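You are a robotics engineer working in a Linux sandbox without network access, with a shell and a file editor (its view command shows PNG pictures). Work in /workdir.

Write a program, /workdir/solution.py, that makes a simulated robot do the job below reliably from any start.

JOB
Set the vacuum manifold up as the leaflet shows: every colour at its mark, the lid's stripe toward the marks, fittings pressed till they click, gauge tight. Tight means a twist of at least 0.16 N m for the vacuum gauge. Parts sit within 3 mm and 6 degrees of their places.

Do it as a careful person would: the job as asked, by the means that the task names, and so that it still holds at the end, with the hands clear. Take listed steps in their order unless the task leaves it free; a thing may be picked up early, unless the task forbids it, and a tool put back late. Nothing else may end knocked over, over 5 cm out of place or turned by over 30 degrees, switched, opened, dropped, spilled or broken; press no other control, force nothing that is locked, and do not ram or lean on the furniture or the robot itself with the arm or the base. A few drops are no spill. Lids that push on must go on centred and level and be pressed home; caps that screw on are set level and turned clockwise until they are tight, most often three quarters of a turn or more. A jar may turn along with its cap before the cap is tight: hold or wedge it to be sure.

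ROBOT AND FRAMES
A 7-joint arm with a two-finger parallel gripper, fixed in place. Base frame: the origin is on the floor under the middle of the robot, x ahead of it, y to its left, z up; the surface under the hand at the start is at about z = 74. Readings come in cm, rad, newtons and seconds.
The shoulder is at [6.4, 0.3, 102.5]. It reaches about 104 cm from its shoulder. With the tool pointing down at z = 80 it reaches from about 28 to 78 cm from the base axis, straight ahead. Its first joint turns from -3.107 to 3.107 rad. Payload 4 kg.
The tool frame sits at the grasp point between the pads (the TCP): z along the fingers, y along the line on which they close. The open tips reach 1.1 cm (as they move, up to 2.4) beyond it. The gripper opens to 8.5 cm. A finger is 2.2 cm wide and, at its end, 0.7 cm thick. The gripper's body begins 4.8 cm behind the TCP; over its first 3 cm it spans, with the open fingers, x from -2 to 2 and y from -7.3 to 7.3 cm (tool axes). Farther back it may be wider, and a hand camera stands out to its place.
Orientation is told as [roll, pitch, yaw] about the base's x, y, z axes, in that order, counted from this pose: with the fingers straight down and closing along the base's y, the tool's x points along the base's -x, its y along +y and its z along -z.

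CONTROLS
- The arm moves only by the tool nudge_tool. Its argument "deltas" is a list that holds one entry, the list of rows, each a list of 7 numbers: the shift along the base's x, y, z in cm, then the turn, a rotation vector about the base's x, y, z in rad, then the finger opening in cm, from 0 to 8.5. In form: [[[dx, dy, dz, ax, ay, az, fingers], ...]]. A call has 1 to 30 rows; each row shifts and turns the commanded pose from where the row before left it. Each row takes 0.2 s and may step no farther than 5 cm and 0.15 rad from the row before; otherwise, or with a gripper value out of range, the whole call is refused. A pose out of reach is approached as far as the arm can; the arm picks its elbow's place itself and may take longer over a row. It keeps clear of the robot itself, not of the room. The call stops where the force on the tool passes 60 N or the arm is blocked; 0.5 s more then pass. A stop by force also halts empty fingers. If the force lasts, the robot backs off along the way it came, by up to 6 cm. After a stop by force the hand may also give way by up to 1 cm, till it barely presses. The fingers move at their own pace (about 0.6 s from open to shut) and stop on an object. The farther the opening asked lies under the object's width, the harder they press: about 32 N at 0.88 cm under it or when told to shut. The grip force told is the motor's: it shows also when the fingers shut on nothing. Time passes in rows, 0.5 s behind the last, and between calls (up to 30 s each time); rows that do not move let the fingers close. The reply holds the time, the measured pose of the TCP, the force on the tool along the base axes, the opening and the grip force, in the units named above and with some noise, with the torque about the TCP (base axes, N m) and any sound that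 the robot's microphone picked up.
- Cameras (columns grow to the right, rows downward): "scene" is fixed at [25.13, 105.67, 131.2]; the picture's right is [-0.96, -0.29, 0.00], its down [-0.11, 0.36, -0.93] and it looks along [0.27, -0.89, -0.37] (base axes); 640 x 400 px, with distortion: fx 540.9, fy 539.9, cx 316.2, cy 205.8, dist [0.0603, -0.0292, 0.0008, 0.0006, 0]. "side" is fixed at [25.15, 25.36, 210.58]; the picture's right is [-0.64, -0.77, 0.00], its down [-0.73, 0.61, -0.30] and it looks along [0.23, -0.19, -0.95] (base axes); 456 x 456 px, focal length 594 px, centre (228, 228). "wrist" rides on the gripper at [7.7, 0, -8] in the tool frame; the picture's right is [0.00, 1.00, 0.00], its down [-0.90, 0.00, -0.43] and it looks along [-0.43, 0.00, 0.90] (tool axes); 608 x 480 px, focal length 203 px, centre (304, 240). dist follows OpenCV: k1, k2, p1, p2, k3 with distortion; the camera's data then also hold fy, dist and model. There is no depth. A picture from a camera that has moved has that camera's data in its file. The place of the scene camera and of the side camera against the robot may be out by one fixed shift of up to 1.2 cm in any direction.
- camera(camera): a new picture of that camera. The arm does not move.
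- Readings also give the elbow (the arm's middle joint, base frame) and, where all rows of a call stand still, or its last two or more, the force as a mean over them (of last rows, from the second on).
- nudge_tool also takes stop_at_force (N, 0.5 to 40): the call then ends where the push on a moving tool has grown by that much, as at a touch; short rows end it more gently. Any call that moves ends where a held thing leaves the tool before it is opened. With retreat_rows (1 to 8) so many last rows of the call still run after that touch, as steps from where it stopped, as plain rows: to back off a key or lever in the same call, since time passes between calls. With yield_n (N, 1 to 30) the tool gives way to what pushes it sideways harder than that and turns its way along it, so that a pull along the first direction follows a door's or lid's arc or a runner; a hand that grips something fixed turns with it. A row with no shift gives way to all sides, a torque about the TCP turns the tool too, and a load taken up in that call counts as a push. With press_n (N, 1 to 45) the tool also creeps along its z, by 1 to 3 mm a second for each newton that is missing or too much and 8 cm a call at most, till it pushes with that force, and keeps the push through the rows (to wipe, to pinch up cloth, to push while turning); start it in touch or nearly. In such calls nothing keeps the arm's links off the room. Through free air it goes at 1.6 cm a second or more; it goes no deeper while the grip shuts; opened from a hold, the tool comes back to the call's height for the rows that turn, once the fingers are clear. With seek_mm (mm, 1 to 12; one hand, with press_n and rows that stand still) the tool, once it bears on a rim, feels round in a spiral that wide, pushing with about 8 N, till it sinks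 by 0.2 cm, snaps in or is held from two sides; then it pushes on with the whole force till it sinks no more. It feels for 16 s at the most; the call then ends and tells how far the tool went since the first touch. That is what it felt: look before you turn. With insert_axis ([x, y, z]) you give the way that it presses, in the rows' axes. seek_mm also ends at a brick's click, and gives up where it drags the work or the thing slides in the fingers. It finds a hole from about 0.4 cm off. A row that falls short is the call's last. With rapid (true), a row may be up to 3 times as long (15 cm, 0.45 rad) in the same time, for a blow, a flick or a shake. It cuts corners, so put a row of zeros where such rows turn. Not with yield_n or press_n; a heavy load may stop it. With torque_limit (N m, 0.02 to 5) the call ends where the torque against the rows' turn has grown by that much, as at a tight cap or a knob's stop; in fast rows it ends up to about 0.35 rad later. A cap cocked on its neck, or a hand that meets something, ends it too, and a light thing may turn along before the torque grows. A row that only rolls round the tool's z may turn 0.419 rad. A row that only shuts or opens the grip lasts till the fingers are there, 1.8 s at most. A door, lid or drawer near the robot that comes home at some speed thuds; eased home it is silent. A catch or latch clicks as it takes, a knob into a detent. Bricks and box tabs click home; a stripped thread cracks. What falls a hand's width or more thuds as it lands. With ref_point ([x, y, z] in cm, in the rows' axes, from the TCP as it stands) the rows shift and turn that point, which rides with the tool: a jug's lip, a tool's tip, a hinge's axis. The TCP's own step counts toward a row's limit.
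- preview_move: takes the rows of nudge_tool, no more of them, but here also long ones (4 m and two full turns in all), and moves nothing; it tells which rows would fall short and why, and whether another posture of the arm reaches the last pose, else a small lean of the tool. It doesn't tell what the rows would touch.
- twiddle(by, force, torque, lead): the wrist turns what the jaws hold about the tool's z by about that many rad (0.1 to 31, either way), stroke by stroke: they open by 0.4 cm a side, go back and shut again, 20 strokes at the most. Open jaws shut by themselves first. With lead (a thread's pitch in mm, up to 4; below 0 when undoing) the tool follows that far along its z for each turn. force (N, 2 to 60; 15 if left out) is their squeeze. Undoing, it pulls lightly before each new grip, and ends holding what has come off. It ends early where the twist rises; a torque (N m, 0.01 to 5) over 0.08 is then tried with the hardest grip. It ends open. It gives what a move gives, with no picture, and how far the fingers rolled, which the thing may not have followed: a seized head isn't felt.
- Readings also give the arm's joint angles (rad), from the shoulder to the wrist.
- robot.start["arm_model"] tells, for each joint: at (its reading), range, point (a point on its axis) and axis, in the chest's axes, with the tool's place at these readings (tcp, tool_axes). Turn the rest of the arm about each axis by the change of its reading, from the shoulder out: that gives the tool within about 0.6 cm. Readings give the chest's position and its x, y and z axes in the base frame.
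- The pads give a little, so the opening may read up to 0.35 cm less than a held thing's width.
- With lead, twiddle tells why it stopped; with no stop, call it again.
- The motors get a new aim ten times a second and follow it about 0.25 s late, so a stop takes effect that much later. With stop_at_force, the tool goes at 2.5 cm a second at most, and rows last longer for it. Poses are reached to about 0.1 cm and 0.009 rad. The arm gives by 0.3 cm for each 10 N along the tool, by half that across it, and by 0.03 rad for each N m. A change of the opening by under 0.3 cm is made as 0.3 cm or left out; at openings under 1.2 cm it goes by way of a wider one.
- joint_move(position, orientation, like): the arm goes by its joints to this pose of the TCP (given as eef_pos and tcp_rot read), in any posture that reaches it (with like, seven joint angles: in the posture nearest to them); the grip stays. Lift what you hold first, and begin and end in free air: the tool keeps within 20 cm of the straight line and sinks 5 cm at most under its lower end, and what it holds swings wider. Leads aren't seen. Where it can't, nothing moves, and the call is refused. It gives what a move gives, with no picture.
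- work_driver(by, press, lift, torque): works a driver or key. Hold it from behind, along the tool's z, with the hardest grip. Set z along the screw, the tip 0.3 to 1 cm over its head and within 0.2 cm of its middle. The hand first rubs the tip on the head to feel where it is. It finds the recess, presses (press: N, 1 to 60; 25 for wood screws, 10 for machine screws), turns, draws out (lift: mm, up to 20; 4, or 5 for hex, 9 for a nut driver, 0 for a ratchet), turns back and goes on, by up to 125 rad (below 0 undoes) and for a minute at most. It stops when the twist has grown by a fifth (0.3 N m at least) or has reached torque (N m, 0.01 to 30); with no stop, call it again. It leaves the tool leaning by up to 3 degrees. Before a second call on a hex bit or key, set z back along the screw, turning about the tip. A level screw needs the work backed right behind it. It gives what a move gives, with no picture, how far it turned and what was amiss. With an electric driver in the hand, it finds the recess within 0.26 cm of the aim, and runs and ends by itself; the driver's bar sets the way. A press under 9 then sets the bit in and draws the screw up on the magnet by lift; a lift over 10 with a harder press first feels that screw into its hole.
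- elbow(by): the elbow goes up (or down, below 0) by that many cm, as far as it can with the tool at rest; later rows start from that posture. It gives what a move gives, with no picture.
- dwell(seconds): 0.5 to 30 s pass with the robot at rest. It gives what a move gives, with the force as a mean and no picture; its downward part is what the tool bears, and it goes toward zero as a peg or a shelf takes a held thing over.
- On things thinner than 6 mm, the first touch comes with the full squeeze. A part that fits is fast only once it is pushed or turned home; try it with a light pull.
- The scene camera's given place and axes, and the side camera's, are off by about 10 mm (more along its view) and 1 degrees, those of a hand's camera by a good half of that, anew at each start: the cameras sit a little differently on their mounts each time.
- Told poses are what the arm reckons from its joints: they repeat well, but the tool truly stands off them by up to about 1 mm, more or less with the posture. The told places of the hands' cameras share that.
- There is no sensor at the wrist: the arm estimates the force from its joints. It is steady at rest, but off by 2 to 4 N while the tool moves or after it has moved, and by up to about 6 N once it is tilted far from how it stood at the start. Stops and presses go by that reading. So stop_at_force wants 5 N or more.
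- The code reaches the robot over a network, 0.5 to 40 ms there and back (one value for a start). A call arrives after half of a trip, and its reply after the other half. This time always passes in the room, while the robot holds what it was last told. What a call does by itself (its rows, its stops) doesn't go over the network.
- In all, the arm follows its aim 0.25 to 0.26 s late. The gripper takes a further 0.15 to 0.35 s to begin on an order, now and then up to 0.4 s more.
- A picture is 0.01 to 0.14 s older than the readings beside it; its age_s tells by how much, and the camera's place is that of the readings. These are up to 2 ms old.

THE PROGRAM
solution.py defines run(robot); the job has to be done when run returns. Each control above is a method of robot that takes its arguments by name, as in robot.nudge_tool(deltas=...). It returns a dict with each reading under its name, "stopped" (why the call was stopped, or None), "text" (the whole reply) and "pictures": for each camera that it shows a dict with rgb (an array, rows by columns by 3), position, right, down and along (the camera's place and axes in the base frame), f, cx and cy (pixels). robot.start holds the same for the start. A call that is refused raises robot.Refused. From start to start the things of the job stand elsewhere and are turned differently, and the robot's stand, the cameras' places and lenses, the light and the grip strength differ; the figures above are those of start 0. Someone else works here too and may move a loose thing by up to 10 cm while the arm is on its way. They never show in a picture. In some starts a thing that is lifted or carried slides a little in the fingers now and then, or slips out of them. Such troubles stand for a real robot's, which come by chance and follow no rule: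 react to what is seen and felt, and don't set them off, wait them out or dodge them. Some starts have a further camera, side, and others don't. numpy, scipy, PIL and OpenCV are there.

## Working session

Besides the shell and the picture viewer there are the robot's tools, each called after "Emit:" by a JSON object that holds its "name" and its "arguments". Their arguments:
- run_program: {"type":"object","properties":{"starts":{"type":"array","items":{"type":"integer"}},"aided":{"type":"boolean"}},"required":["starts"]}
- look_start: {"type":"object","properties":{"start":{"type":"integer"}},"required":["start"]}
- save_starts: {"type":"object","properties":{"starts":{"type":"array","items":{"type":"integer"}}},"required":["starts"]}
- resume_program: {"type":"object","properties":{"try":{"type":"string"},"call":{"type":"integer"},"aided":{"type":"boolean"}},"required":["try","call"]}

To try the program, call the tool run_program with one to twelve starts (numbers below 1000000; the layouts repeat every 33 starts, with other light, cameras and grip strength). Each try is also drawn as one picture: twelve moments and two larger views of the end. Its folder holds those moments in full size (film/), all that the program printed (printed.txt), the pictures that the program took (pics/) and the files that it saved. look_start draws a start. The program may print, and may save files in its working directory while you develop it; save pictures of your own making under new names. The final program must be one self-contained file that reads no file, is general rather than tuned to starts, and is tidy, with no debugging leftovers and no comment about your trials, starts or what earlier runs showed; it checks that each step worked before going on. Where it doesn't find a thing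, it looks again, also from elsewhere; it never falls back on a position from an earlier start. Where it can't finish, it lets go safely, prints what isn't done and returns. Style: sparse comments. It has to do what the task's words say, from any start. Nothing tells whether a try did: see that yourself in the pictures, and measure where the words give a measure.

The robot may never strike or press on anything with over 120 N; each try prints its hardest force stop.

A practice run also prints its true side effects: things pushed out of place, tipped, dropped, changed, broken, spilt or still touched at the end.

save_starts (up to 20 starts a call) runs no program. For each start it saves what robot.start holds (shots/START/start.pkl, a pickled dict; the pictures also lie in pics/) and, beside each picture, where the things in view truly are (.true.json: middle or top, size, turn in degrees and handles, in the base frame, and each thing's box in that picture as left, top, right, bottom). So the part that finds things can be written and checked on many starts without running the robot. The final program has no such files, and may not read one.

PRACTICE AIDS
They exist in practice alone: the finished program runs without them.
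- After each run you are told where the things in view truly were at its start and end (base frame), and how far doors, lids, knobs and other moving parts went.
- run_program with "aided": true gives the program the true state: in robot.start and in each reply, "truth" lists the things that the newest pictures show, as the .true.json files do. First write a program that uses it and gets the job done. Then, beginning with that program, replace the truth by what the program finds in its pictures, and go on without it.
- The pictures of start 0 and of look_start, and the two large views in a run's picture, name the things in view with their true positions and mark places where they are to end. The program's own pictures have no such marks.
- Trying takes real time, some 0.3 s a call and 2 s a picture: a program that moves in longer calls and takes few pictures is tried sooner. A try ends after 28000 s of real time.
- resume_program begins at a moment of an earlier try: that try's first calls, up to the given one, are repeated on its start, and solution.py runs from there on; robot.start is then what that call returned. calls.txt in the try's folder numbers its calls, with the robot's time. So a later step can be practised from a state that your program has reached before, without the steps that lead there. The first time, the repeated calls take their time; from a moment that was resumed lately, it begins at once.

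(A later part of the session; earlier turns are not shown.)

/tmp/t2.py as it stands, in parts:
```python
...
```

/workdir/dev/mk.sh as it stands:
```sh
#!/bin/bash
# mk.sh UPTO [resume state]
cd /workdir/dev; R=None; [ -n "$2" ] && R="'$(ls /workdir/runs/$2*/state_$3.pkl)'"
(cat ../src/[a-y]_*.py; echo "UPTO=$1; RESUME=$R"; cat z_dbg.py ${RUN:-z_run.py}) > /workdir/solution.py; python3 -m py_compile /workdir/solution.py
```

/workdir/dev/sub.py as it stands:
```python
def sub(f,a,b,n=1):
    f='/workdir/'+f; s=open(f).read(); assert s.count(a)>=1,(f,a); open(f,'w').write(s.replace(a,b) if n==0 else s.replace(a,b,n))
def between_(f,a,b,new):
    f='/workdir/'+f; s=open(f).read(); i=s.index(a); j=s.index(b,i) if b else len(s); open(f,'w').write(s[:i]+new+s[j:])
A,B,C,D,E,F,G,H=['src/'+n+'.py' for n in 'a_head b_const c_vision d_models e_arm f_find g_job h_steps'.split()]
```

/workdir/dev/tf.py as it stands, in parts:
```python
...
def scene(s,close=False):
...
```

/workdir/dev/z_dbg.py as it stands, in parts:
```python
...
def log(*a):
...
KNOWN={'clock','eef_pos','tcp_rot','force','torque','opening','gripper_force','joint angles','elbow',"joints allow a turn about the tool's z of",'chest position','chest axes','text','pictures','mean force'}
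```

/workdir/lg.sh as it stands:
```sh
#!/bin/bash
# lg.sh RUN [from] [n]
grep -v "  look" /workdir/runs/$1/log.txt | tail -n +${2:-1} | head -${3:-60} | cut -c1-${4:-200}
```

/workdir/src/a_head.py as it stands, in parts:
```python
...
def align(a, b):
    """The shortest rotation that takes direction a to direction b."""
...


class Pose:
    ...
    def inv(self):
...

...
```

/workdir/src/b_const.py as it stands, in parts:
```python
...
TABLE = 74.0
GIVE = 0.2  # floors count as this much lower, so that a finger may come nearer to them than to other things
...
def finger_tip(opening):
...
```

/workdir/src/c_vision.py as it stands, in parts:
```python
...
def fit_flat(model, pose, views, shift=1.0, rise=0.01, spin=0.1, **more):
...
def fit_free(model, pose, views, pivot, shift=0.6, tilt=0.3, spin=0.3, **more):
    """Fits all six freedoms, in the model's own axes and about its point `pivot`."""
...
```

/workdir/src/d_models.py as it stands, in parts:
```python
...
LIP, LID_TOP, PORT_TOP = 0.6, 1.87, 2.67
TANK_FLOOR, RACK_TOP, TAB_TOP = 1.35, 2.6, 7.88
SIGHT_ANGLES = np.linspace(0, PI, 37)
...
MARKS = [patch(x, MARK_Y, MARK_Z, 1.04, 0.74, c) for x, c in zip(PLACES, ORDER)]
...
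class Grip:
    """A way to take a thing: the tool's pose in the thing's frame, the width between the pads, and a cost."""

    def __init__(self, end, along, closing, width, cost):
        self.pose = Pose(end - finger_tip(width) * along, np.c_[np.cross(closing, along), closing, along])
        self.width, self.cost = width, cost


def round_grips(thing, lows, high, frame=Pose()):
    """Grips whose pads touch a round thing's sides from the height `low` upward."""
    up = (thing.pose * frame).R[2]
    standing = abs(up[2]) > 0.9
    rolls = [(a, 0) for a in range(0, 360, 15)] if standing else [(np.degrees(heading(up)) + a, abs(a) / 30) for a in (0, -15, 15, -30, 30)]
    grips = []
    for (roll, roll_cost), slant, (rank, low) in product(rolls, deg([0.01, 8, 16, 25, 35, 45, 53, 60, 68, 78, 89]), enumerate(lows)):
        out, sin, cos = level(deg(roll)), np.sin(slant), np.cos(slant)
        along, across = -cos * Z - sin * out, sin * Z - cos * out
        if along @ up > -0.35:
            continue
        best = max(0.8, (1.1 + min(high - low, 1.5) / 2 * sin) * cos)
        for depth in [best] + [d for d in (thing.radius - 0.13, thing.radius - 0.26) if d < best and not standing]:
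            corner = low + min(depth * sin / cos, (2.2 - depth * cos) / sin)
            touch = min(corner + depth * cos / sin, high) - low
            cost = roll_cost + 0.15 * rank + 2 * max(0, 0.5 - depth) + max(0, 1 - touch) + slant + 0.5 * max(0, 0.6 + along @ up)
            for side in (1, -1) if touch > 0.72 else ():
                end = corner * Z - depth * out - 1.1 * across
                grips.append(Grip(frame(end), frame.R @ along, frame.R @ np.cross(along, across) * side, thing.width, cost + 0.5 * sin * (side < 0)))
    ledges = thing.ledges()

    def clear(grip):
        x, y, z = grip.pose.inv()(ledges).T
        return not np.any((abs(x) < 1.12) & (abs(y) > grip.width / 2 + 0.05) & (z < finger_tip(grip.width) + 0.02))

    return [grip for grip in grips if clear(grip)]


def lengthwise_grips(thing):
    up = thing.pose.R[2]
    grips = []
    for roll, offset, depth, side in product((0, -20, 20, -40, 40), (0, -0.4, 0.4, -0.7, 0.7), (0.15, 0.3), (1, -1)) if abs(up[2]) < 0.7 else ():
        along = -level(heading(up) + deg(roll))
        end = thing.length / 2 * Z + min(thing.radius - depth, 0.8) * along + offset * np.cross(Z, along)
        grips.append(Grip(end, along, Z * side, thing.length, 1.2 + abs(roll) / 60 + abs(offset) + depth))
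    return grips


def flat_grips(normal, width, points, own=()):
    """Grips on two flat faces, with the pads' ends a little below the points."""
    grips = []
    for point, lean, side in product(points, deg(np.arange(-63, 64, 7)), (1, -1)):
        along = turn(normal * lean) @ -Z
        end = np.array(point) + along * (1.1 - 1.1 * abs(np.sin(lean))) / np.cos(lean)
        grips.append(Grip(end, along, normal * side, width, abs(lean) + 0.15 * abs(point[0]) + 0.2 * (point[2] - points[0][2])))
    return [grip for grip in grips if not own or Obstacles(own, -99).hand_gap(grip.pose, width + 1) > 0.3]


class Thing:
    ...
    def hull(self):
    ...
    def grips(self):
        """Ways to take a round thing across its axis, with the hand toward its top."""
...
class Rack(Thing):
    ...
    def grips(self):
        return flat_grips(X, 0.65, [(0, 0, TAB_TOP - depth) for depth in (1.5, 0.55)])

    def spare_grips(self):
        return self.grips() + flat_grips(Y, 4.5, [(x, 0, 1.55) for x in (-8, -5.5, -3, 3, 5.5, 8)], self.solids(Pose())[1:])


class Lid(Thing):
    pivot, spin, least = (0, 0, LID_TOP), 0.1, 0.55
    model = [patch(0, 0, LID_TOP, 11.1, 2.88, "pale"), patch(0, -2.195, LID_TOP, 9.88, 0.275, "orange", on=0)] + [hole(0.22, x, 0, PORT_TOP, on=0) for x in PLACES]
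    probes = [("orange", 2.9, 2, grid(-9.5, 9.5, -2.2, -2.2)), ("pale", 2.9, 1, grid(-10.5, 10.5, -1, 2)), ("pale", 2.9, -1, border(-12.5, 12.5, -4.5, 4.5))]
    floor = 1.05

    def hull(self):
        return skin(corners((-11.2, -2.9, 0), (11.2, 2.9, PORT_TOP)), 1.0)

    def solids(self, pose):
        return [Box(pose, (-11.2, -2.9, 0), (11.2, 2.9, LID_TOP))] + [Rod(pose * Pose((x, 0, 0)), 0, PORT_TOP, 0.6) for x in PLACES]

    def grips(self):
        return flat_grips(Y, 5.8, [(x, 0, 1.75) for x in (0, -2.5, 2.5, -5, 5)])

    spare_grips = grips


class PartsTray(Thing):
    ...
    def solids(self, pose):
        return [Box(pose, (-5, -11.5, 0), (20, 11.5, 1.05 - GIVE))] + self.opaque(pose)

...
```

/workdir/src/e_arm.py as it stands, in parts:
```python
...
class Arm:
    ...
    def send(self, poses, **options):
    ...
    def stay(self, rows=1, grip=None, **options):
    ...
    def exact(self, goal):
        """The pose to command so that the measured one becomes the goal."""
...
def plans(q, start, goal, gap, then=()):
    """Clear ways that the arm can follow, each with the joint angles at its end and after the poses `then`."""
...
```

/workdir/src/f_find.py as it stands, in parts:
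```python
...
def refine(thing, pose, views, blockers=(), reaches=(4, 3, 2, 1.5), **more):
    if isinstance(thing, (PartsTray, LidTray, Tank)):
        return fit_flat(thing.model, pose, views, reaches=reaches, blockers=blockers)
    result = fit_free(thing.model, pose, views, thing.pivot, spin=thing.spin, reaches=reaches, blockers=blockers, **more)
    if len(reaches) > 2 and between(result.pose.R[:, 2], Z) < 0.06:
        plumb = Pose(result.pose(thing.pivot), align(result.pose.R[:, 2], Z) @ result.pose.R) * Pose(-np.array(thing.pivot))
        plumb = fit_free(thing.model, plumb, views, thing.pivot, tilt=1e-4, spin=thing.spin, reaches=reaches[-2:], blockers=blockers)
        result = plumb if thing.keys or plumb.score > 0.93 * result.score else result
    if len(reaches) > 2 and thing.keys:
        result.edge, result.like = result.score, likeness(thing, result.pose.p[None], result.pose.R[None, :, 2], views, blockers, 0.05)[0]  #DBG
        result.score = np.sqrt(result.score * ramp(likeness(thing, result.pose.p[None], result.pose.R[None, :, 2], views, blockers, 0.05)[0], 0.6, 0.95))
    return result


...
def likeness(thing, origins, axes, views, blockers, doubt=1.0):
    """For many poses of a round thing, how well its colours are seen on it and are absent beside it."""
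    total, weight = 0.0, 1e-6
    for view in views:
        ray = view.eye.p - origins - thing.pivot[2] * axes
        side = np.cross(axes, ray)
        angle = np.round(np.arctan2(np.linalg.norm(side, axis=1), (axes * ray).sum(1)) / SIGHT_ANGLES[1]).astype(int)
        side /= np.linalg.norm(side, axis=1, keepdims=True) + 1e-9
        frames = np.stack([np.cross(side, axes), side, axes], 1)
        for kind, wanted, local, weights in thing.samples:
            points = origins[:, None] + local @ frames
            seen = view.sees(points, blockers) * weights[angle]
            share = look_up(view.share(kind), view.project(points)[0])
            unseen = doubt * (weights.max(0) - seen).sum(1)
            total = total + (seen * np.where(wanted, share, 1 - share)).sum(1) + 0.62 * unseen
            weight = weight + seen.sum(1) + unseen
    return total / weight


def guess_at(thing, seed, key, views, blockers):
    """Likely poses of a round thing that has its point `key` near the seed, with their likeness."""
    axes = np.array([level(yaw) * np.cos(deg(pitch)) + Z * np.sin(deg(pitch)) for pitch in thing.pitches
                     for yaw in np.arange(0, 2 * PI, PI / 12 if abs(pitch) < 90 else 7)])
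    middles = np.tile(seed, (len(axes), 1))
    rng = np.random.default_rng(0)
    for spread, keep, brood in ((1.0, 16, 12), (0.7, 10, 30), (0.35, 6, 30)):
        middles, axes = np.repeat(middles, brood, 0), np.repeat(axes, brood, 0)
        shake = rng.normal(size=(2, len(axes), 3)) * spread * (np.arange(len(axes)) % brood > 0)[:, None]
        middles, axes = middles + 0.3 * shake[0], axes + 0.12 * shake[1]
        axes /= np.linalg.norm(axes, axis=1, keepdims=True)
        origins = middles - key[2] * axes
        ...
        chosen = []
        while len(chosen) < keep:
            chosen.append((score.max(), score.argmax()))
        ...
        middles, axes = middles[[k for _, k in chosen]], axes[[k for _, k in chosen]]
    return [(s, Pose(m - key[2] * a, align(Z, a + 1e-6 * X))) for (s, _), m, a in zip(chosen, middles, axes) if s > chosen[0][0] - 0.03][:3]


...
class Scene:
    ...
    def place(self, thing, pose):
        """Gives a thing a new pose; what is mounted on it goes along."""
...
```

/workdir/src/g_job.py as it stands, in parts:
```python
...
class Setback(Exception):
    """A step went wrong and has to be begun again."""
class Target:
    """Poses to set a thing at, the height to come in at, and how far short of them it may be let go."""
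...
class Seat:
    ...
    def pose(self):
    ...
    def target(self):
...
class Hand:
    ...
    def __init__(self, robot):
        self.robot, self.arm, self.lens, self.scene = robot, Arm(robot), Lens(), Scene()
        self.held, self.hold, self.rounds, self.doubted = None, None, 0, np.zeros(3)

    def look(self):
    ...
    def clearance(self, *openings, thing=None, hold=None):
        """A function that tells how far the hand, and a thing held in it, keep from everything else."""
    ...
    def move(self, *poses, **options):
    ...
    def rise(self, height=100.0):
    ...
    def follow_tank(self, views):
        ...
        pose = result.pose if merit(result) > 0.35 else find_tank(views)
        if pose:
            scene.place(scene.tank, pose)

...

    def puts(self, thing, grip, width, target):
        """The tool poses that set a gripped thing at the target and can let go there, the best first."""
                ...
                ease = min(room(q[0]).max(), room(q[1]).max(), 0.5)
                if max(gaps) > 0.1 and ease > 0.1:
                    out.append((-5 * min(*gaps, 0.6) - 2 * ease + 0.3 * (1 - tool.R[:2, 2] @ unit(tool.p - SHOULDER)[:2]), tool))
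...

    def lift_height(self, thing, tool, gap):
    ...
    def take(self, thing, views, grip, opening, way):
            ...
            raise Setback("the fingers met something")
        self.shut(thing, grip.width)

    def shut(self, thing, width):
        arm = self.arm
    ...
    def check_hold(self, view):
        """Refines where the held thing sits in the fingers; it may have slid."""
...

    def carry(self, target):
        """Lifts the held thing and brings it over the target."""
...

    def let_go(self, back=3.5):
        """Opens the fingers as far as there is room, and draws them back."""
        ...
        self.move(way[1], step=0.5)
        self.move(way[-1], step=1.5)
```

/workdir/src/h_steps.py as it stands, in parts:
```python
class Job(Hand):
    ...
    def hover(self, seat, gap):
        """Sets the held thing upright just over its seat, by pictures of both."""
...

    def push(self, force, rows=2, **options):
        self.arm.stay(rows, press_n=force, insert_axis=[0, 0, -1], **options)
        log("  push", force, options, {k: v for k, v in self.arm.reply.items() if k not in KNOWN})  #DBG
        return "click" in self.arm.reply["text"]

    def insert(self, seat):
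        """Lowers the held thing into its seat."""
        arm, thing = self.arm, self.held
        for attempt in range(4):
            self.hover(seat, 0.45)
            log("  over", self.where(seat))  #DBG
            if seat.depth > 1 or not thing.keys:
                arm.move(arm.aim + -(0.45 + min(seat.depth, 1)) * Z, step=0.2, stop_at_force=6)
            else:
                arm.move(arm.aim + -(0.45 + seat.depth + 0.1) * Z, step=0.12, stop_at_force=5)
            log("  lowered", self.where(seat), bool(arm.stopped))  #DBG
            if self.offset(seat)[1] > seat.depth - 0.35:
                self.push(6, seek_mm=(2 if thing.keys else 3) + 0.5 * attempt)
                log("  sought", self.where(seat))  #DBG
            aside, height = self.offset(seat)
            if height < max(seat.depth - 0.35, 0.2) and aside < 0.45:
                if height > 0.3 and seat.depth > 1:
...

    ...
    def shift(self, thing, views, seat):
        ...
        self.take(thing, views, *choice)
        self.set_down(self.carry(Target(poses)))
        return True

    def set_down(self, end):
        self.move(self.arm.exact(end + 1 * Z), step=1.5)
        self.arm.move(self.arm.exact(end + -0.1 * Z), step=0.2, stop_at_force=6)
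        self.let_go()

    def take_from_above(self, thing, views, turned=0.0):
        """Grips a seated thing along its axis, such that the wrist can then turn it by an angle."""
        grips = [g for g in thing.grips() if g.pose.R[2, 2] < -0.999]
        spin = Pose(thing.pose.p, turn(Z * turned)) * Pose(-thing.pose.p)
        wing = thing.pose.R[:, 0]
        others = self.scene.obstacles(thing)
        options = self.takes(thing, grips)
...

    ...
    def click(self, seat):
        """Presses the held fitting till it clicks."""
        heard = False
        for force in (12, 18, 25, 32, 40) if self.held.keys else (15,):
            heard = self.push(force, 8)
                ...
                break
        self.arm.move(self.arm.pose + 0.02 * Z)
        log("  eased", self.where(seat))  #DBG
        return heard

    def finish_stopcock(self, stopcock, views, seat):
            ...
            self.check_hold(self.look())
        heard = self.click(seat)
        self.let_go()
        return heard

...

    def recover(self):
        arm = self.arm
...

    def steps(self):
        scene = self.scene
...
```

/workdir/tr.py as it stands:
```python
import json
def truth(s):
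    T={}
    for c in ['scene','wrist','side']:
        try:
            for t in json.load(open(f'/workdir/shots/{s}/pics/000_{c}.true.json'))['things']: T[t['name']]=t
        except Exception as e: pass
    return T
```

View /workdir/v/a.png

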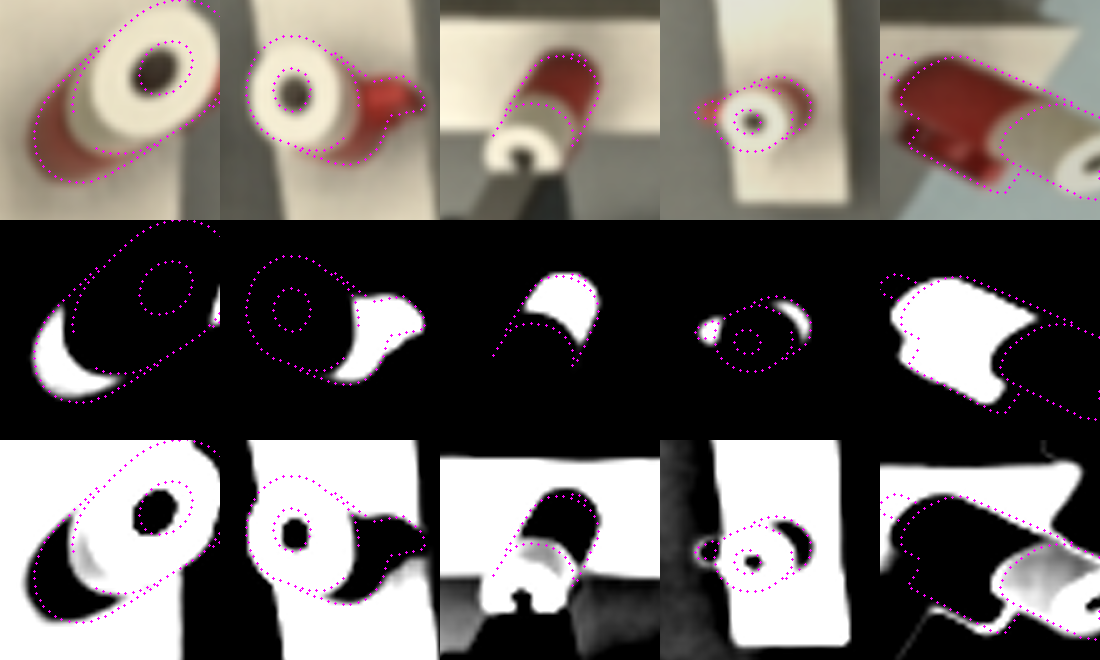

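```bash
cd /workdir/dev; cat > /tmp/e4.py <<'E'
from sub import *
sub(F,"unseen = doubt * (weights.max(0) - seen).sum(1)","unseen = doubt * (weights[angle] - seen + 0.15 * weights.max(0)).sum(1)")
sub(F,'''    return [(s, Pose(m - key[2] * a, align(Z, a + 1e-6 * X))) for (s, _), m, a in zip(chosen, middles, axes) if s > chosen[0][0] - 0.03][:3]''',
'''    guesses = [(s, Pose(m - key[2] * a, align(Z, a + 1e-6 * X))) for (s, _), m, a in zip(chosen, middles, axes)]
    standing = [(s, pose) for s, pose in guesses[3:] if pose.R[2, 2] > 0.95 and s > guesses[0][0] - 0.06]
    return [(s, pose) for s, pose in guesses[:3] if s > guesses[0][0] - 0.04] + standing[:1]''')
E
python3 - < /tmp/e4.py;  python3 - < /tmp/t2.py | tail -7; (python3 tf.py c 0 2 12 15 > /tmp/c1.txt & python3 tf.py c 22 25 28 31 > /tmp/c2.txt; wait); cat /tmp/c1.txt /tmp/c2.txt | cut -c1-300
```

```text
1 23.9 16.0 0.50 0.52 0.77 45
12 28.2 59.0 0.70 0.63 0.87 89
0.645045374201589 0.5263336215130593 0.876686176258247 202
0.7741101888028886 [-0.05 -0.04 -0.13] [ 0.06 -0.02  1.  ]
[0.77]
[0.34 0.   0.   0.   0.  ]
[55.75 12.06 75.54] [ 0. -0.  1.] 0.644071874254188 202 True
0 25s 
2 31s redTub 1.00 e0.35! | yelTub 1.00 e0.35! | greTub 0.85 e0.34! | bluTub 0.50 e0.37! | purTub 1.00 e0.34! | redCol 0.79 e0.30! | yelSto 0.68 e0.34! | plu NONE
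12 27s gau NONE
15 23s lid 0.59 e0.37! | greSto NONE
22 26s lid NONE | greSto 0.55 e0.30!
25 29s redSto NONE
28 36s greTub 0.45 | bluTub 0.62 e15.37! | bluCol NONE
31 22s 
```

```bash
cd /workdir/dev; cat > /tmp/e5.py <<'E'
from sub import *
between_(H,"    def push(","    def insert(",'''    def push(self, force, rows=2, **options):
        """Presses straight down, and tells whether that made a click."""
        arm = self.arm
        aside = 0.015 * (arm.force - self.idle) * (1, 1, 0) * (arm.force[2] - self.idle[2] > 6)
        if arm.send([arm.aim + aside] * rows, press_n=force, insert_axis=[0, 0, -1], **options):
            load, axis = arm.force - self.idle, arm.pose.R[:, 2]
            arm.aim = arm.pose + -0.015 * (load + axis * (axis @ load))
        log("  push", force, options, {k: v for k, v in arm.reply.items() if k not in KNOWN})  #DBG
        return "click" in arm.reply["text"]

    def ease(self):
        """Takes the push off."""
        arm = self.arm
        arm.move(arm.pose, step=0.4)
        for _ in range(3):
            load = arm.force - self.idle
            if load[2] > 3.5:
                arm.move(arm.aim + 0.012 * load * (1, 1, 2))
        arm.aim = arm.pose

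''')
sub(H,'''            self.hover(seat, 0.45)
''','''            self.hover(seat, 0.45)
            self.idle = arm.force
''')
sub(H,'''        self.arm.move(self.arm.pose + 0.02 * Z)
''','''        self.ease()
''')
sub(H,'''        heard = self.click(seat)
        self.let_go()''','''        self.idle = arm.force
        heard = self.click(seat)
        self.let_go()''')
sub(H,"for force in (12, 18, 25, 32, 40) if","for force in (7, 10, 14, 18, 24, 30, 38) if")
sub(G,"self.held, self.hold, self.rounds, self.doubted = None, None, 0, np.zeros(3)","self.held, self.hold, self.rounds, self.doubted, self.idle = None, None, 0, np.zeros(3), np.zeros(3)")
sub(G,'''        if pose:
            scene.place(scene.tank, pose)''','''        if pose and np.linalg.norm(pose(MARKS[0].centre) - scene.tank.pose(MARKS[0].centre)) + np.linalg.norm(pose.p - scene.tank.pose.p) > 1.0:
            scene.place(scene.tank, pose)''')
sub(G,'''        self.move(way[-1], step=1.5)''','''        self.move(way[-1], step=1.5)
        arm.aim = arm.pose''')
E
python3 - < /tmp/e5.py; ./mk.sh 10 021_start1 345; echo ok
```

```text
ok
```

Emit:
{"name": "resume_program", "arguments": {"try": "021_start1", "call": 345}}

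```text
start 1: the program ran to its end; ended at 703 s after 32 calls; force stops 0; side effects: none; picture: runs/023_start1/film.png
truly, at the start (base frame, cm): manifold tank middle [68.4, -10.3, 79.1], turned -93.0 degrees; collection rack middle [81.5, -45.6, 78.8], turned -32.0 degrees; manifold lid middle [64.0, -41.2, 76.4], turned -88.0 degrees; red collection tube middle [71.7, 24.7, 79.2], turned -90.0 degrees; yellow collection tube middle [71.7, 12.1, 79.2], turned -90.0 degrees; green collection tube middle [71.7, 20.5, 79.2], turned -90.0 degrees; blue collection tube middle [71.7, 28.9, 79.2], turned -90.0 degrees; purple collection tube middle [71.7, 16.3, 79.2], turned -90.0 degrees; red stopcock middle [55.4, 12.1, 77.1], turned -90.0 degrees; red filter column middle [47.8, 20.9, 74.8], turned -157.0 degrees; yellow stopcock middle [58.7, 23.9, 75.6], turned -70.0 degrees; yellow filter column middle [60.4, 14.2, 75.9], turned -20.0 degrees; green stopcock middle [69.2, 24.2, 75.6], turned -2.0 degrees; green filter column middle [48.8, 13.3, 75.2], turned -179.0 degrees; blanking plug middle [47.7, -30.3, 74.6], turned 74.0 degrees; blue stopcock middle [53.5, 24.5, 75.6], turned 13.0 degrees
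truly, at the end (base frame, cm): manifold tank middle [68.4, -10.3, 79.1], turned -92.0 degrees; collection rack middle [69.0, -7.2, 79.3], turned -92.0 degrees; manifold lid middle [64.0, -41.2, 76.4], turned -88.0 degrees; red collection tube middle [69.5, 1.0, 79.5], turned -77.0 degrees; yellow collection tube middle [69.3, -2.3, 79.5], turned 118.0 degrees; green collection tube middle [69.1, -5.5, 79.5], turned -157.0 degrees; blue collection tube middle [68.9, -12.1, 79.5], turned 103.0 degrees; purple collection tube middle [68.7, -15.4, 79.5], turned 133.0 degrees; red stopcock middle [55.4, 12.1, 77.1], turned -90.0 degrees; red filter column middle [47.8, 20.9, 74.8], turned -157.0 degrees; yellow stopcock middle [58.7, 23.9, 75.6], turned -70.0 degrees; yellow filter column middle [60.4, 14.2, 75.9], turned -20.0 degrees; green stopcock middle [69.2, 24.2, 75.6], turned -2.0 degrees; green filter column middle [48.8, 13.3, 75.2], turned -179.0 degrees; blanking plug middle [47.7, -30.3, 74.6], turned 74.0 degrees; blue stopcock middle [53.5, 24.5, 75.6], turned 13.0 degrees
failed lid
```

```bash
cd /workdir; ./lg.sh 023_start1 1 12 200
```

```text
 345     0 lid attempt 0
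 349   657   refit lid tray 0.75 447 [-0.02  0.01 -0.  ]
 349   657   refit lid 0.81 656 [0.04 0.06 0.11]
 349   657   searched ['red stopcock'] missing ['red stopcock']
 349   657   at [ 64.1  -41.25  75.14] [0. 0. 1.] yaw -88.6 merit 0.81 seat [68.96 -7.22 83.6 ]
 349   657   SETBACK no grip
 351   664 lid attempt 1
 357   675   refit lid tray 0.78 453 [ 0.    0.04 -0.  ]
 357   675   refit lid 0.80 669 [-0.02 -0.08 -0.1 ]
 357   675   searched ['red stopcock'] missing ['red stopcock']
 357   675   at [ 64.08 -41.33  75.04] [ 0. -0.  1.] yaw -88.6 merit 0.80 seat [68.96 -7.22 83.6 ]
 357   675   SETBACK no grip
```

```bash
cd /workdir/dev; sed -i 's/\[(x, 0, 1.75) for x/[(x, 0, 1.85) for x/' ../src/d_models.py; cat pl.py; python3 pl.py 023_start1 2 lid; ./mk.sh 10 021_start1 345
```

```text
from rl import *
import time,lib
lib.log=log
def plan(run,view,name,spare=False):
    r=Run(run); j=r.job(view); t=T(j,name); seat=[s for th,s in j.steps() if th is t][0]
    t0=time.time(); gs=t.grips(); tk=j.takes(t,gs); print(len(gs),'grips',len(tk),'takes %.1fs'%(time.time()-t0))
    ob=j.scene.obstacles(t); n=0
    for g,o in tk[:40:5]:
        j.width=g.width; tool=t.pose*g.pose
        print(' ',g.pose.p,g.pose.R[2],'%.2f'%o,'reach',reachable(tool),'up',[round(ob.hand_gap(tool+h*Z,o,0.5),2) for h in (0.7,1.5,2.5,3.5)],'puts',len(j.puts(t,g.pose,g.width,seat.target())),'best gap %.2f'%max(ob.hand_gap(p*g.pose,g.width) for p in seat.target().poses))
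    t0=time.time(); print(j.choose(t,gs,seat.target()) is not None,'%.1fs'%(time.time()-t0))
    return r,j,t,seat
if __name__=='__main__': plan(sys.argv[1],int(sys.argv[2]),sys.argv[3])
190 grips 65 takes 0.2s
  [0.   0.   2.71] [ 0.  0. -1.] 6.90 reach True up [0.5, 0.5, 0.5, 0.5] puts 1 best gap 0.15
  [-0.27  0.    2.91] [ 0.24 -0.   -0.97] 6.90 reach True up [0.5, 0.5, 0.5, 0.5] puts 1 best gap 0.15
  [-0.61  0.    2.99] [-0.47  0.   -0.88] 6.90 reach True up [0.5, 0.5, 0.5, 0.5] puts 1 best gap 0.15
  [2.38 0.   2.83] [ 0.12 -0.   -0.99] 6.90 reach True up [0.5, 0.5, 0.5, 0.5] puts 1 best gap 0.15
  [2.23 0.   2.91] [-0.24  0.   -0.97] 6.90 reach True up [0.5, 0.5, 0.5, 0.5] puts 1 best gap 0.15
  [2.07 0.   2.97] [-0.36  0.   -0.93] 6.90 reach True up [0.5, 0.5, 0.5, 0.5] puts 1 best gap 0.15
  [-3.11  0.    2.99] [ 0.47 -0.   -0.88] 6.90 reach True up [0.5, 0.5, 0.5, 0.5] puts 1 best gap 0.15
  [-4.88  0.    2.83] [ 0.12  0.   -0.99] 6.90 reach True up [0.5, 0.5, 0.5, 0.5] puts 1 best gap 0.15
  grip cost 0.00 open 6.90 lean 0 [0.   0.   2.71] axis [ 0.  0. -1.] tried 1
True 0.1s
```

Emit:
{"name": "resume_program", "arguments": {"try": "021_start1", "call": 345}}

```text
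start 1: the program ran to its end; ended at 671 s after 14 calls; force stops 0; side effects: tank lid is still touched; picture: runs/024_start1/film.png
truly, at the start (base frame, cm): manifold tank middle [68.4, -10.3, 79.1], turned -93.0 degrees; collection rack middle [81.5, -45.6, 78.8], turned -32.0 degrees; manifold lid middle [64.0, -41.2, 76.4], turned -88.0 degrees; red collection tube middle [71.7, 24.7, 79.2], turned -90.0 degrees; yellow collection tube middle [71.7, 12.1, 79.2], turned -90.0 degrees; green collection tube middle [71.7, 20.5, 79.2], turned -90.0 degrees; blue collection tube middle [71.7, 28.9, 79.2], turned -90.0 degrees; purple collection tube middle [71.7, 16.3, 79.2], turned -90.0 degrees; red stopcock middle [55.4, 12.1, 77.1], turned -90.0 degrees; red filter column middle [47.8, 20.9, 74.8], turned -157.0 degrees; yellow stopcock middle [58.7, 23.9, 75.6], turned -70.0 degrees; yellow filter column middle [60.4, 14.2, 75.9], turned -20.0 degrees; green stopcock middle [69.2, 24.2, 75.6], turned -2.0 degrees; green filter column middle [48.8, 13.3, 75.2], turned -179.0 degrees; blanking plug middle [47.7, -30.3, 74.6], turned 74.0 degrees; blue stopcock middle [53.5, 24.5, 75.6], turned 13.0 degrees
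truly, at the end (base frame, cm): manifold tank middle [68.4, -10.3, 79.1], turned -92.0 degrees; collection rack middle [69.0, -7.2, 79.3], turned -92.0 degrees; manifold lid middle [64.1, -41.2, 79.5], turned -88.0 degrees; red collection tube middle [69.5, 1.0, 79.5], turned -77.0 degrees; yellow collection tube middle [69.3, -2.3, 79.5], turned 118.0 degrees; green collection tube middle [69.1, -5.5, 79.5], turned -157.0 degrees; blue collection tube middle [68.9, -12.1, 79.5], turned 103.0 degrees; purple collection tube middle [68.7, -15.4, 79.5], turned 133.0 degrees; red stopcock middle [55.4, 12.1, 77.1], turned -90.0 degrees; red filter column middle [47.8, 20.9, 74.8], turned -157.0 degrees; yellow stopcock middle [58.7, 23.9, 75.6], turned -70.0 degrees; yellow filter column middle [60.4, 14.2, 75.9], turned -20.0 degrees; green stopcock middle [69.2, 24.2, 75.6], turned -2.0 degrees; green filter column middle [48.8, 13.3, 75.2], turned -179.0 degrees; blanking plug middle [47.7, -30.3, 74.6], turned 74.0 degrees; blue stopcock middle [53.5, 24.5, 75.6], turned 13.0 degrees
 bring
    self.carry(seat.target())
    ~~~~~~~~~~^^^^^^^^^^^^^^^
  File "solution.py", line 1635, in carry
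    raise Setback("no way to carry it")
<run_path>.Setback: no way to carry it

During handling of the above exception, another exception occurred:

Traceback (most recent call last):
  File "solution.py", line 1950, in run
    ok = job.install(thing, seat); mark(job, thing.name + " " + str(ok))
  File "solution.py", line 1877, in install
    self.recover()
    ~~~~~~~~~~~~^^
  File "solution.py", line 1883, in recover
    raise RuntimeError("still holding")
RuntimeError: still holding
```

```bash
cd /workdir; ./lg.sh 024_start1 1 90 200 | grep -v "refit\|searched"
```

```text
 345     0 lid attempt 0
 349   658   at [ 64.14 -41.39  75.25] [0. 0. 1.] yaw -88.6 merit 0.80 seat [68.96 -7.22 83.6 ]
 349   658   grip cost 0.00 open 6.90 lean 0 [0.   0.   2.71] axis [ 0.  0. -1.] tried 1
 353   664   last look 0.86 334, all 0.76 [-0.07  0.15 -0.14]
 355   667   at grip [-0.09  0.01 -0.12] [-0.5  0.5  2. ] None
 356   668   shut 5.80 of 5.80 43.4 [-0.5 -0.1  1.6] None
 359   670   hold firm 0.78 299 [ 0.05  0.02  0.03  0.   -0.    0.   -0.  ] slid 0.79 [ 0.05  0.02  0.07  0.   -0.    0.   -0.  ]
 359   670   SETBACK no way to carry it
 359   670 Traceback (most recent call last):
  File "solution.py", line 1861, in install
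    if self.bring(thing, views, seat):
       ~~~~~~~~~~^^^^^^^^^^^^^^^^^^^^
  File "solution.py", line 1748, in bring
    self.carry(seat.target())
    ~~~~~~~~~~^^^^^^^^^^^^^^^
  File "solution.py", line 1635, in carry
    raise Setback("no way to carry it")
<run_path>.Setback: no way to carry it

During handling of the above exception, another exception occurred:

Traceback (most recent call last):
  File "solution.py", line 1950, in run
    ok = job.install(thing, seat); mark(job, thing.name + " " + str(ok))
  File "solution.py", line 1877, in install
    self.recover()
    ~~~~~~~~~~~~^^
  File "solution.py", line 1883, in recover
    raise RuntimeError("still holding")
RuntimeError: still holding
```

```bash
cd /workdir; for r in 021_start1 020_start1 019_start1 018_start1; do grep -h "sight\|hold firm\|attempt" runs/$r/log.txt | head -32 | cut -c11-120 | sed 's/\[[^]]*\]//g' | tr -s ' ' | tr '\n' ';'; echo; echo; done
```

```text
 purple tube attempt 0; hold firm 0.53 68 slid 0.79 [-0. 0.02 0.17 -0. 0. 0. ; hold firm 0.81 69 slid 0.87 [-0.11 -0. 0.1 -0. 0.02 -0. ; sight tank 0.70 283 ; sight rack 0.32 235 ; hold firm 0.81 69 slid 0.84 ; sight tank 0.65 281 ; sight rack 0.32 250 ; purple tube attempt 1; lid attempt 0; hold firm 0.41 314 slid 0.78 [ 0.11 0.02 0.68 0. -0. 0.; lid attempt 1; lid attempt 2; lid attempt 3; lid attempt 4; hold firm 0.29 299 slid 0.29 [-0.02 0.02 0.03 0. 0. -0.; hold firm 0.28 300 slid 0.25 ; sight tank 0.00 0 0 0; hold firm 0.34 302 slid 0.35 [ 0.06 0.01 -0.05 0. 0.01 0.; sight tank 0.00 0 0 0;

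 green tube attempt 0; green tube attempt 1; hold firm 0.50 69 slid 0.78 [-0.03 0.02 0.13 -0. 0.04 0. ; hold firm 0.74 71 slid 0.72 [ 0. -0.01 -0.12 0. 0.01 0. ; sight tank 0.61 278 ; sight rack 0.41 153 ; hold firm 0.74 71 slid 0.67 [-0. -0. -0.06 -0. 0.01 0. ; sight tank 0.62 287 ; sight rack 0.42 163 ; green tube attempt 2; blue tube attempt 0; hold firm 0.58 69 slid 0.79 [-0.03 0.01 0.13 0. 0.03 -0. ; hold firm 0.78 71 slid 0.82 [-0.07 0.01 0.09 0. 0.01 0. ; sight tank 0.48 233 ; sight rack 0.40 244 ; hold firm 0.77 71 slid 0.78 [-0.06 0.01 0.09 0. 0. 0. ; sight tank 0.59 171 ; sight rack 0.37 261 ; blue tube attempt 1; purple tube attempt 0; purple tube attempt 1; purple tube attempt 2; purple tube attempt 3; purple tube attempt 4;

 green tube attempt 0; green tube attempt 1; green tube attempt 2; green tube attempt 3; green tube attempt 4;

 red tube attempt 0; hold firm 0.41 52 slid 0.83 [-0.18 0.01 0.04 0. 0.02 0. ; hold firm 0.78 52 slid 0.82 [-0.07 0.02 0.09 0. 0.01 -0. ; sight tank 0.52 346 ; sight rack 0.65 325 ; hold firm 0.79 52 slid 0.83 ; sight tank 0.52 328 ; sight rack 0.61 347 ; red tube attempt 1; yellow tube attempt 0; hold firm 0.70 69 slid 0.74 [-0.05 0.03 0.08 -0. 0.02 0. ; hold firm 0.66 68 slid 0.77 [-0. 0.01 0.03 -0. 0.03 0. ; sight tank 0.48 219 ; sight rack 0.40 253 ; hold firm 0.74 68 slid 0.76 [-0.01 0. 0.02 0. 0.01 0. ; sight tank 0.41 203 ; sight rack 0.41 240 ; yellow tube attempt 1; green tube attempt 0; green tube attempt 1; green tube attempt 2; green tube attempt 3; green tube attempt 4;
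```

```bash
cd /workdir/dev; cat > /tmp/e6.py <<'E'
from sub import *
sub(G,"def puts(self, thing, grip, width, target):","def puts(self, thing, grip, width, target, least=0.1):")
sub(G,"if max(gaps) > 0.1 and ease > 0.1:","if max(gaps) > least and ease > 0.1:")
between_(G,"    def carry(","    def let_go(",'''    def lift(self):
        """Lifts the held thing clear, and sees that it still sits well in the fingers."""
        arm, before = self.arm, self.hold
        self.lifted = self.lift_height(self.held, arm.aim, self.clearance(self.width, thing=self.held, hold=self.hold))
        self.move(arm.aim + 1 * Z, step=0.4)
        self.move(arm.aim + (self.lifted - 1) * Z, step=2)
        self.check_hold(self.look())
        pinch = Z * (finger_tip(self.width) - 0.7)
        slide = np.linalg.norm(self.hold(before.inv()(pinch)) - pinch)
        if slide > max(0.3, self.contact - 0.7) and self.slid is not self.held:
            self.slid = self.held
            raise Setback("it slides in the fingers")

    def carry(self, target):
        """Brings the held thing over the target."""
        arm, thing = self.arm, self.held
        gap = self.clearance(self.width, thing=thing, hold=self.hold)
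        for end in self.puts(thing, self.hold.inv(), self.width, target, -0.2):
            for way, _ in plans(arm.q, arm.aim, end + target.above * Z, gap, [end]):
                self.move(*way, step=3, swing=0.12)
                return end
        raise Setback("no way to carry it")

''')
sub(G,"def let_go(self, back=3.5):","def let_go(self):")
sub(G,'''        self.shut(thing, grip.width)
''','''        self.shut(thing, grip.width)
        self.contact = grip.contact
''')
sub(G,'''        self.held, self.hold, self.rounds, self.doubted, self.idle = None, None, 0, np.zeros(3), np.zeros(3)''',
'''        self.held, self.hold, self.width, self.contact, self.lifted, self.slid = None, None, 0.0, 0.0, 0.0, None
        self.rounds, self.doubted, self.idle = 0, np.zeros(3), np.zeros(3)''')
sub(D,'''    """A way to take a thing: the tool's pose in the thing's frame, the width between the pads, and a cost."""

    def __init__(self, end, along, closing, width, cost):''','''    """A way to take a thing: the tool's pose in the thing's frame, the width between the pads, how deep they reach, and a cost."""

    def __init__(self, end, along, closing, width, contact, cost):''')
sub(D,"self.width, self.cost = width, cost","self.width, self.contact, self.cost = width, contact, cost")
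sub(D,"grips.append(Grip(frame(end), frame.R @ along, frame.R @ np.cross(along, across) * side, thing.width, cost + 0.5 * sin * (side < 0)))",
"closing = frame.R @ np.cross(along, across) * side\n                grips.append(Grip(frame(end), frame.R @ along, closing, thing.width, touch if standing else depth, cost + 0.5 * sin * (side < 0)))")
sub(D,"Z * side, thing.length, 1.2 +","Z * side, thing.length, 0.8, 1.2 +")
sub(D,"def flat_grips(normal, width, points, own=()):","def flat_grips(normal, width, top, points, own=()):")
sub(D,"normal * side, width, abs(lean)","normal * side, width, top - point[2] + 1.1, abs(lean)")
sub(D,"flat_grips(X, 0.65, [","flat_grips(X, 0.65, TAB_TOP, [")
sub(D,"flat_grips(Y, 4.5, [","flat_grips(Y, 4.5, RACK_TOP, [")
sub(D,"flat_grips(Y, 5.8, [","flat_grips(Y, 5.8, LID_TOP, [")
sub(F,'''        plumb = fit_free(thing.model, plumb, views, thing.pivot, tilt=1e-4, spin=thing.spin, reaches=reaches[-2:], blockers=blockers)
''','''        floors = [z for z in (TABLE, TABLE + TRAY_TOP) if abs(plumb.p[2] - z) < 0.35 and not thing.keys]
        if floors:
            plumb = fit_flat(thing.model, plumb + (floors[0] - plumb.p[2]) * Z, views, rise=0.02, reaches=reaches[-3:], blockers=blockers)
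        else:
            plumb = fit_free(thing.model, plumb, views, thing.pivot, tilt=1e-4, spin=thing.spin, reaches=reaches[-2:], blockers=blockers)
''')
sub(F,"plumb.score > 0.93 * result.score","plumb.score > 0.9 * result.score")
sub(D,"TANK_FLOOR, RACK_TOP, TAB_TOP = 1.35, 2.6, 7.88","TANK_FLOOR, RACK_TOP, TAB_TOP, TRAY_TOP = 1.35, 2.6, 7.88, 1.05")
sub(D,"1.05 - GIVE","TRAY_TOP - GIVE",0)
sub(D,"    floor = 1.05","    floor = TRAY_TOP")
sub(H,'''        self.carry(seat.target())
''','''        self.lift()
        self.carry(seat.target())
''')
sub(H,'''        self.set_down(self.carry(Target(poses)))''','''        self.lift()
        self.set_down(self.carry(Target(poses)))''')
between_(H,"    def set_down(","    def take_from_above(",'''    def set_down(self, end):
        arm = self.arm
        self.idle = arm.force
        if arm.move(arm.exact(end + 1 * Z), step=0.5, stop_at_force=7):
            arm.move(arm.exact(end + -0.1 * Z), step=0.2, stop_at_force=6)
        if arm.pose.p[2] > end.p[2] + 0.6:
            self.push(6, seek_mm=3)
            arm.move(Pose(np.r_[arm.pose.p[:2], end.p[2]], arm.aim.R), step=0.3, stop_at_force=6)
        self.let_go()

''')
between_(H,"    def recover(","    def steps(",'''    def put_back(self):
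        """Returns the held thing to where it was taken, or else sets it down where it is."""
        arm = self.arm
        try:
            home = self.held.pose * self.hold.inv()
            if np.linalg.norm((home.p - arm.pose.p)[:2]) > 1:
                self.rise(arm.aim.p[2] + 3)
                home = self.carry(Target([self.held.pose], self.lifted))
            self.set_down(home)
        except Setback:
            if self.held and arm.opening > max(self.width - 0.5, 0.1):
                lowest = (arm.pose * self.hold)(self.held.hull())[:, 2].min()
                arm.move(arm.pose + (TABLE - lowest) * Z, step=0.4, stop_at_force=6)
                self.let_go()

    def recover(self):
        """Frees the hand after a setback."""
        arm = self.arm
        if self.held and arm.opening > max(self.width - 0.5, 0.1):
            self.put_back()
        if self.held:
            self.held.pose = None
        self.held, self.hold = None, None
        arm.stay(1, grip=max(arm.grip, arm.opening + 0.6))
        self.rise(min(arm.pose.p[2] + 7, 100))

''')
E
python3 - < /tmp/e6.py; ./mk.sh 10 021_start1 345;  python3 pl.py 023_start1 2 lid | tail -2
```

```text
  grip cost 0.00 open 6.90 lean 0 [0.   0.   2.71] axis [ 0.  0. -1.] tried 1
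True 0.1s
```

Emit:
{"name": "resume_program", "arguments": {"try": "021_start1", "call": 345}}

```text
start 1: the program ran to its end; ended at 857 s after 151 calls; force stops 0; side effects: none; picture: runs/025_start1/film.png
truly, at the start (base frame, cm): manifold tank middle [68.4, -10.3, 79.1], turned -93.0 degrees; collection rack middle [81.5, -45.6, 78.8], turned -32.0 degrees; manifold lid middle [64.0, -41.2, 76.4], turned -88.0 degrees; red collection tube middle [71.7, 24.7, 79.2], turned -90.0 degrees; yellow collection tube middle [71.7, 12.1, 79.2], turned -90.0 degrees; green collection tube middle [71.7, 20.5, 79.2], turned -90.0 degrees; blue collection tube middle [71.7, 28.9, 79.2], turned -90.0 degrees; purple collection tube middle [71.7, 16.3, 79.2], turned -90.0 degrees; red stopcock middle [55.4, 12.1, 77.1], turned -90.0 degrees; red filter column middle [47.8, 20.9, 74.8], turned -157.0 degrees; yellow stopcock middle [58.7, 23.9, 75.6], turned -70.0 degrees; yellow filter column middle [60.4, 14.2, 75.9], turned -20.0 degrees; green stopcock middle [69.2, 24.2, 75.6], turned -2.0 degrees; green filter column middle [48.8, 13.3, 75.2], turned -179.0 degrees; blanking plug middle [47.7, -30.3, 74.6], turned 74.0 degrees; blue stopcock middle [53.5, 24.5, 75.6], turned 13.0 degrees
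truly, at the end (base frame, cm): manifold tank middle [68.4, -10.3, 79.1], turned -92.0 degrees; collection rack middle [69.0, -7.2, 79.3], turned -92.0 degrees; manifold lid middle [68.9, -7.2, 84.9], turned -92.0 degrees; red collection tube middle [69.5, 1.0, 79.5], turned -77.0 degrees; yellow collection tube middle [69.3, -2.3, 79.5], turned 118.0 degrees; green collection tube middle [69.1, -5.5, 79.5], turned -157.0 degrees; blue collection tube middle [68.9, -12.1, 79.5], turned 103.0 degrees; purple collection tube middle [68.7, -15.4, 79.5], turned 133.0 degrees; red stopcock middle [68.9, 1.0, 87.1], turned -94.0 degrees; red filter column middle [47.8, 20.9, 74.8], turned -157.0 degrees; yellow stopcock middle [58.7, 23.9, 75.6], turned -70.0 degrees; yellow filter column middle [60.4, 14.2, 75.9], turned -20.0 degrees; green stopcock middle [69.2, 24.2, 75.6], turned -2.0 degrees; green filter column middle [48.8, 13.3, 75.2], turned -179.0 degrees; blanking plug middle [47.7, -30.3, 74.6], turned 74.0 degrees; blue stopcock middle [53.5, 24.5, 75.6], turned 13.0 degrees
failed yellow stopcock
```

```bash
cd /workdir; ./lg.sh 025_start1 1 110 200 | grep -v "refit\|searched"
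```

```text
 345     0 lid attempt 0
 349   658   at [ 64.09 -41.26  75.06] [0. 0. 1.] yaw -88.6 merit 0.79 seat [68.96 -7.22 83.6 ]
 349   658   grip cost 0.00 open 6.90 lean 0 [0.   0.   2.71] axis [ 0.  0. -1.] tried 1
 353   664   last look 0.85 334, all 0.82 [-0.01  0.04  0.01]
 355   667   at grip [ 0.02 -0.06  0.02] [-1.2 -0.2  2.5] None
 356   669   shut 5.80 of 5.80 43.5 [-3.8 -0.5  4.1] None
 359   671   hold firm 0.78 302 [ 0.02  0.02  0.03  0.   -0.01  0.   -0.  ] slid 0.80 [ 0.02  0.01  0.07  0.01 -0.    0.   -0.  ]
 361   675   hold firm 0.68 303 [-0.03  0.    0.   -0.    0.01  0.   -0.  ] slid 0.69 [-0.04 -0.    0.01 -0.    0.02  0.   -0.  ]
 361   675   sight tank 0.00 0 0 0
 361   675   hover error [-0.15 -0.43 -2.51 -0.01 -0.01 -0.01]
 363   676   hold firm 0.66 303 [-0.02 -0.    0.01 -0.    0.    0.   -0.  ] slid 0.64 [-0.01 -0.    0.02  0.    0.    0.   -0.  ]
 363   676   sight tank 0.00 0 0 0
 363   676   hover error [ 0.02 -0.04 -0.04 -0.   -0.    0.  ]
 365   678   over [-0.07 -0.01  1.06] tilt [ 0.  -0.1] F [-1.1  0.1  0.2]
 366   680   lowered [-0.05 -0.05  0.01] tilt [ 0.  -0.2] F [-0.5 -0.1  0.9] False
 367   682   push 15 {} {'stopped': None}
 367   682   pressed 15 [-0.08 -0.04 -0.04] tilt [-0.  -0.5] F [-3.6 -0.4 13. ] False
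 371   685   eased [-0.06 -0.1  -0.04] tilt [-0.2 -0.5] F [ 0.4 -0.4  3. ]
 375   688 lid attempt 1
 381   702   at [68.93 -7.21 83.53] [ 0. -0.  1.] yaw -92.3 merit 0.63 seat [68.96 -7.22 83.6 ]
 381   702 MARK lid True real 63
 381   702 red stopcock attempt 0
 414   755   at [55.75 12.02 75.47] [0. 0. 1.] yaw 178.1 merit 0.61 seat [69.27  1.03 85.42]
 414   755   grip cost 0.12 open 2.25 lean 0 [0.   0.   4.77] axis [ 0.  0. -1.] tried 1
 418   760   last look 0.69 51, all 0.62 [-0.01  0.    0.01]
 420   762   at grip [-0.   -0.03  0.05] [-0.4 -0.5  1. ] None
 421   763   shut 1.12 of 1.15 43.4 [-0.9 -0.5  0.1] None
 424   765   hold firm 0.37 30 [-0.  0. -0.  0. -0.  0. -0.] slid 0.40 [-0.08  0.01 -0.07  0.    0.01  0.   -0.  ]
 426   769   hold firm 0.34 30 [-0.   -0.   -0.    0.   -0.    0.   -0.01] slid 0.52 [-0.06 -0.01  0.06 -0.   -0.04 -0.    0.  ]
 426   769   sight tank 0.47 92 [ 0.02  0.01 -0.02] [0.06 0.1 ]
 426   769   sight lid 0.64 280 [-0.06  0.03  0.01] [0.02 0.04]
 426   769   hover error [ 0.08 -0.14 -1.02 -0.01 -0.04  0.  ]
 428   770   hold firm 0.42 30 [ 0.01  0.01  0.   -0.    0.   -0.    0.  ] slid 0.42 [-0.02 -0.01  0.04 -0.    0.01 -0.    0.  ]
 428   770   sight tank 0.46 92 [-0.01  0.01 -0.03] [0.06 0.1 ]
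 428   770   sight lid 0.67 273 [-0.02 -0.02 -0.  ] [0.01 0.04]
 428   770   hover error [-0.03 -0.01 -0.07  0.   -0.01 -0.  ]
 430   771   over [-0.06  0.01  1.2 ] tilt [-0.1 -0.1] F [-1.3  0.5  0.5]
 431   774   lowered [0.03 0.02 0.76] tilt [-0.1 -0.1] F [-0.4  0.   2.1] True
 432   782   push 6 {'seek_mm': 2.0} {'stopped': 'stopped in row 2: it sank and bears again, or is held from two sides; the commanded pose is now the measured one', 'the tool went since the first touc
 432   782   sought [0.13 0.07 0.05] tilt [-0.5 -0.1] F [-1.8  0.7  2. ]
 436   787 red stopcock attempt 1
 441   790   at [69.28  0.92 85.63] [-0.  0.  1.] yaw -177.0 merit 0.67 seat [69.2   1.07 85.42]
 445   794   last look 0.68 51, all 0.67 [-0.    0.01 -0.02]
 447   797   at grip [-0.06 -0.04  0.05] [-0.2  0.7  1.4] None
 448   798   shut 1.12 of 1.15 43.4 [-0.2  1.   1.4] None
 448   798   turn -5.7
 450   799   hold firm 0.39 32 [-0.   -0.01 -0.    0.   -0.   -0.   -0.  ] slid 0.45 [-0.05 -0.01 -0.01  0.    0.02 -0.   -0.  ]
 450   799   turn 0.3
 451   802   push 7 {} {'stopped': None}
 451   802   pressed 7 [0.13 0.1  0.17] tilt [-0.1 -0.1] F [-1.9  1.3  7. ] False
 452   804   push 10 {} {'stopped': None}
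 452   804   pressed 10 [0.12 0.11 0.16] tilt [-0.1 -0.1] F [-2.7  1.2  9.7] False
 453   806   push 14 {} {'stopped': None}
 453   806   pressed 14 [0.11 0.14 0.15] tilt [-0.6 -0.1] F [-2.3  1.2 13.4] False
 454   808   push 18 {} {'stopped': None}
 454   808   pressed 18 [0.08 0.16 0.15] tilt [-0.7 -0.1] F [-3.7  1.1 17.4] False
 455   810   push 24 {} {'stopped': None}
 455   810   pressed 24 [0.07 0.2  0.13] tilt [-1.  -0.1] F [-4.   1.5 23.2] False
 456   812   push 30 {} {'stopped': None, 'heard': 'snap'}
 456   812   pressed 30 [0.07 0.24 0.02] tilt [-1.2 -0.2] F [-6.6  1.3 29.6] False
 457   814   push 38 {} {'stopped': None}
 457   814   pressed 38 [ 0.04  0.26 -0.07] tilt [-1.6 -0.2] F [-8.9  1.6 38.3] False
 461   818   eased [ 0.04  0.17 -0.06] tilt [-1.  -0.2] F [ 1.6  1.4 10.2]
 465   822 MARK red stopcock True real 243
 465   822 yellow stopcock attempt 0
 470   827   at [60.17 24.62 75.85] [-0.94 -0.34 -0.02] yaw -70.0 merit 0.81 seat [69.07 -2.23 85.42]
 470   827   SETBACK no grip
 472   832 yellow stopcock attempt 1
 476   835   at [60.15 24.61 75.84] [-0.94 -0.33 -0.01] yaw -70.3 merit 0.79 seat [69.07 -2.23 85.42]
 476   835   SETBACK no grip
 478   839 yellow stopcock attempt 2
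 482   842   at [60.17 24.6  75.78] [-0.94 -0.34 -0.01] yaw -70.2 merit 0.80 seat [69.07 -2.23 85.42]
 482   842   SETBACK no grip
 484   845 yellow stopcock attempt 3
 488   848   at [60.16 24.6  75.81] [-0.94 -0.34 -0.01] yaw -70.1 merit 0.78 seat [69.07 -2.23 85.42]
 488   848   SETBACK no grip
 490   852 yellow stopcock attempt 4
 494   854   at [60.16 24.63 75.81] [-0.94 -0.34 -0.01] yaw -70.0 merit 0.78 seat [69.07 -2.23 85.42]
 494   854   SETBACK no grip
 496   858 MARK yellow stopcock False real 286
```

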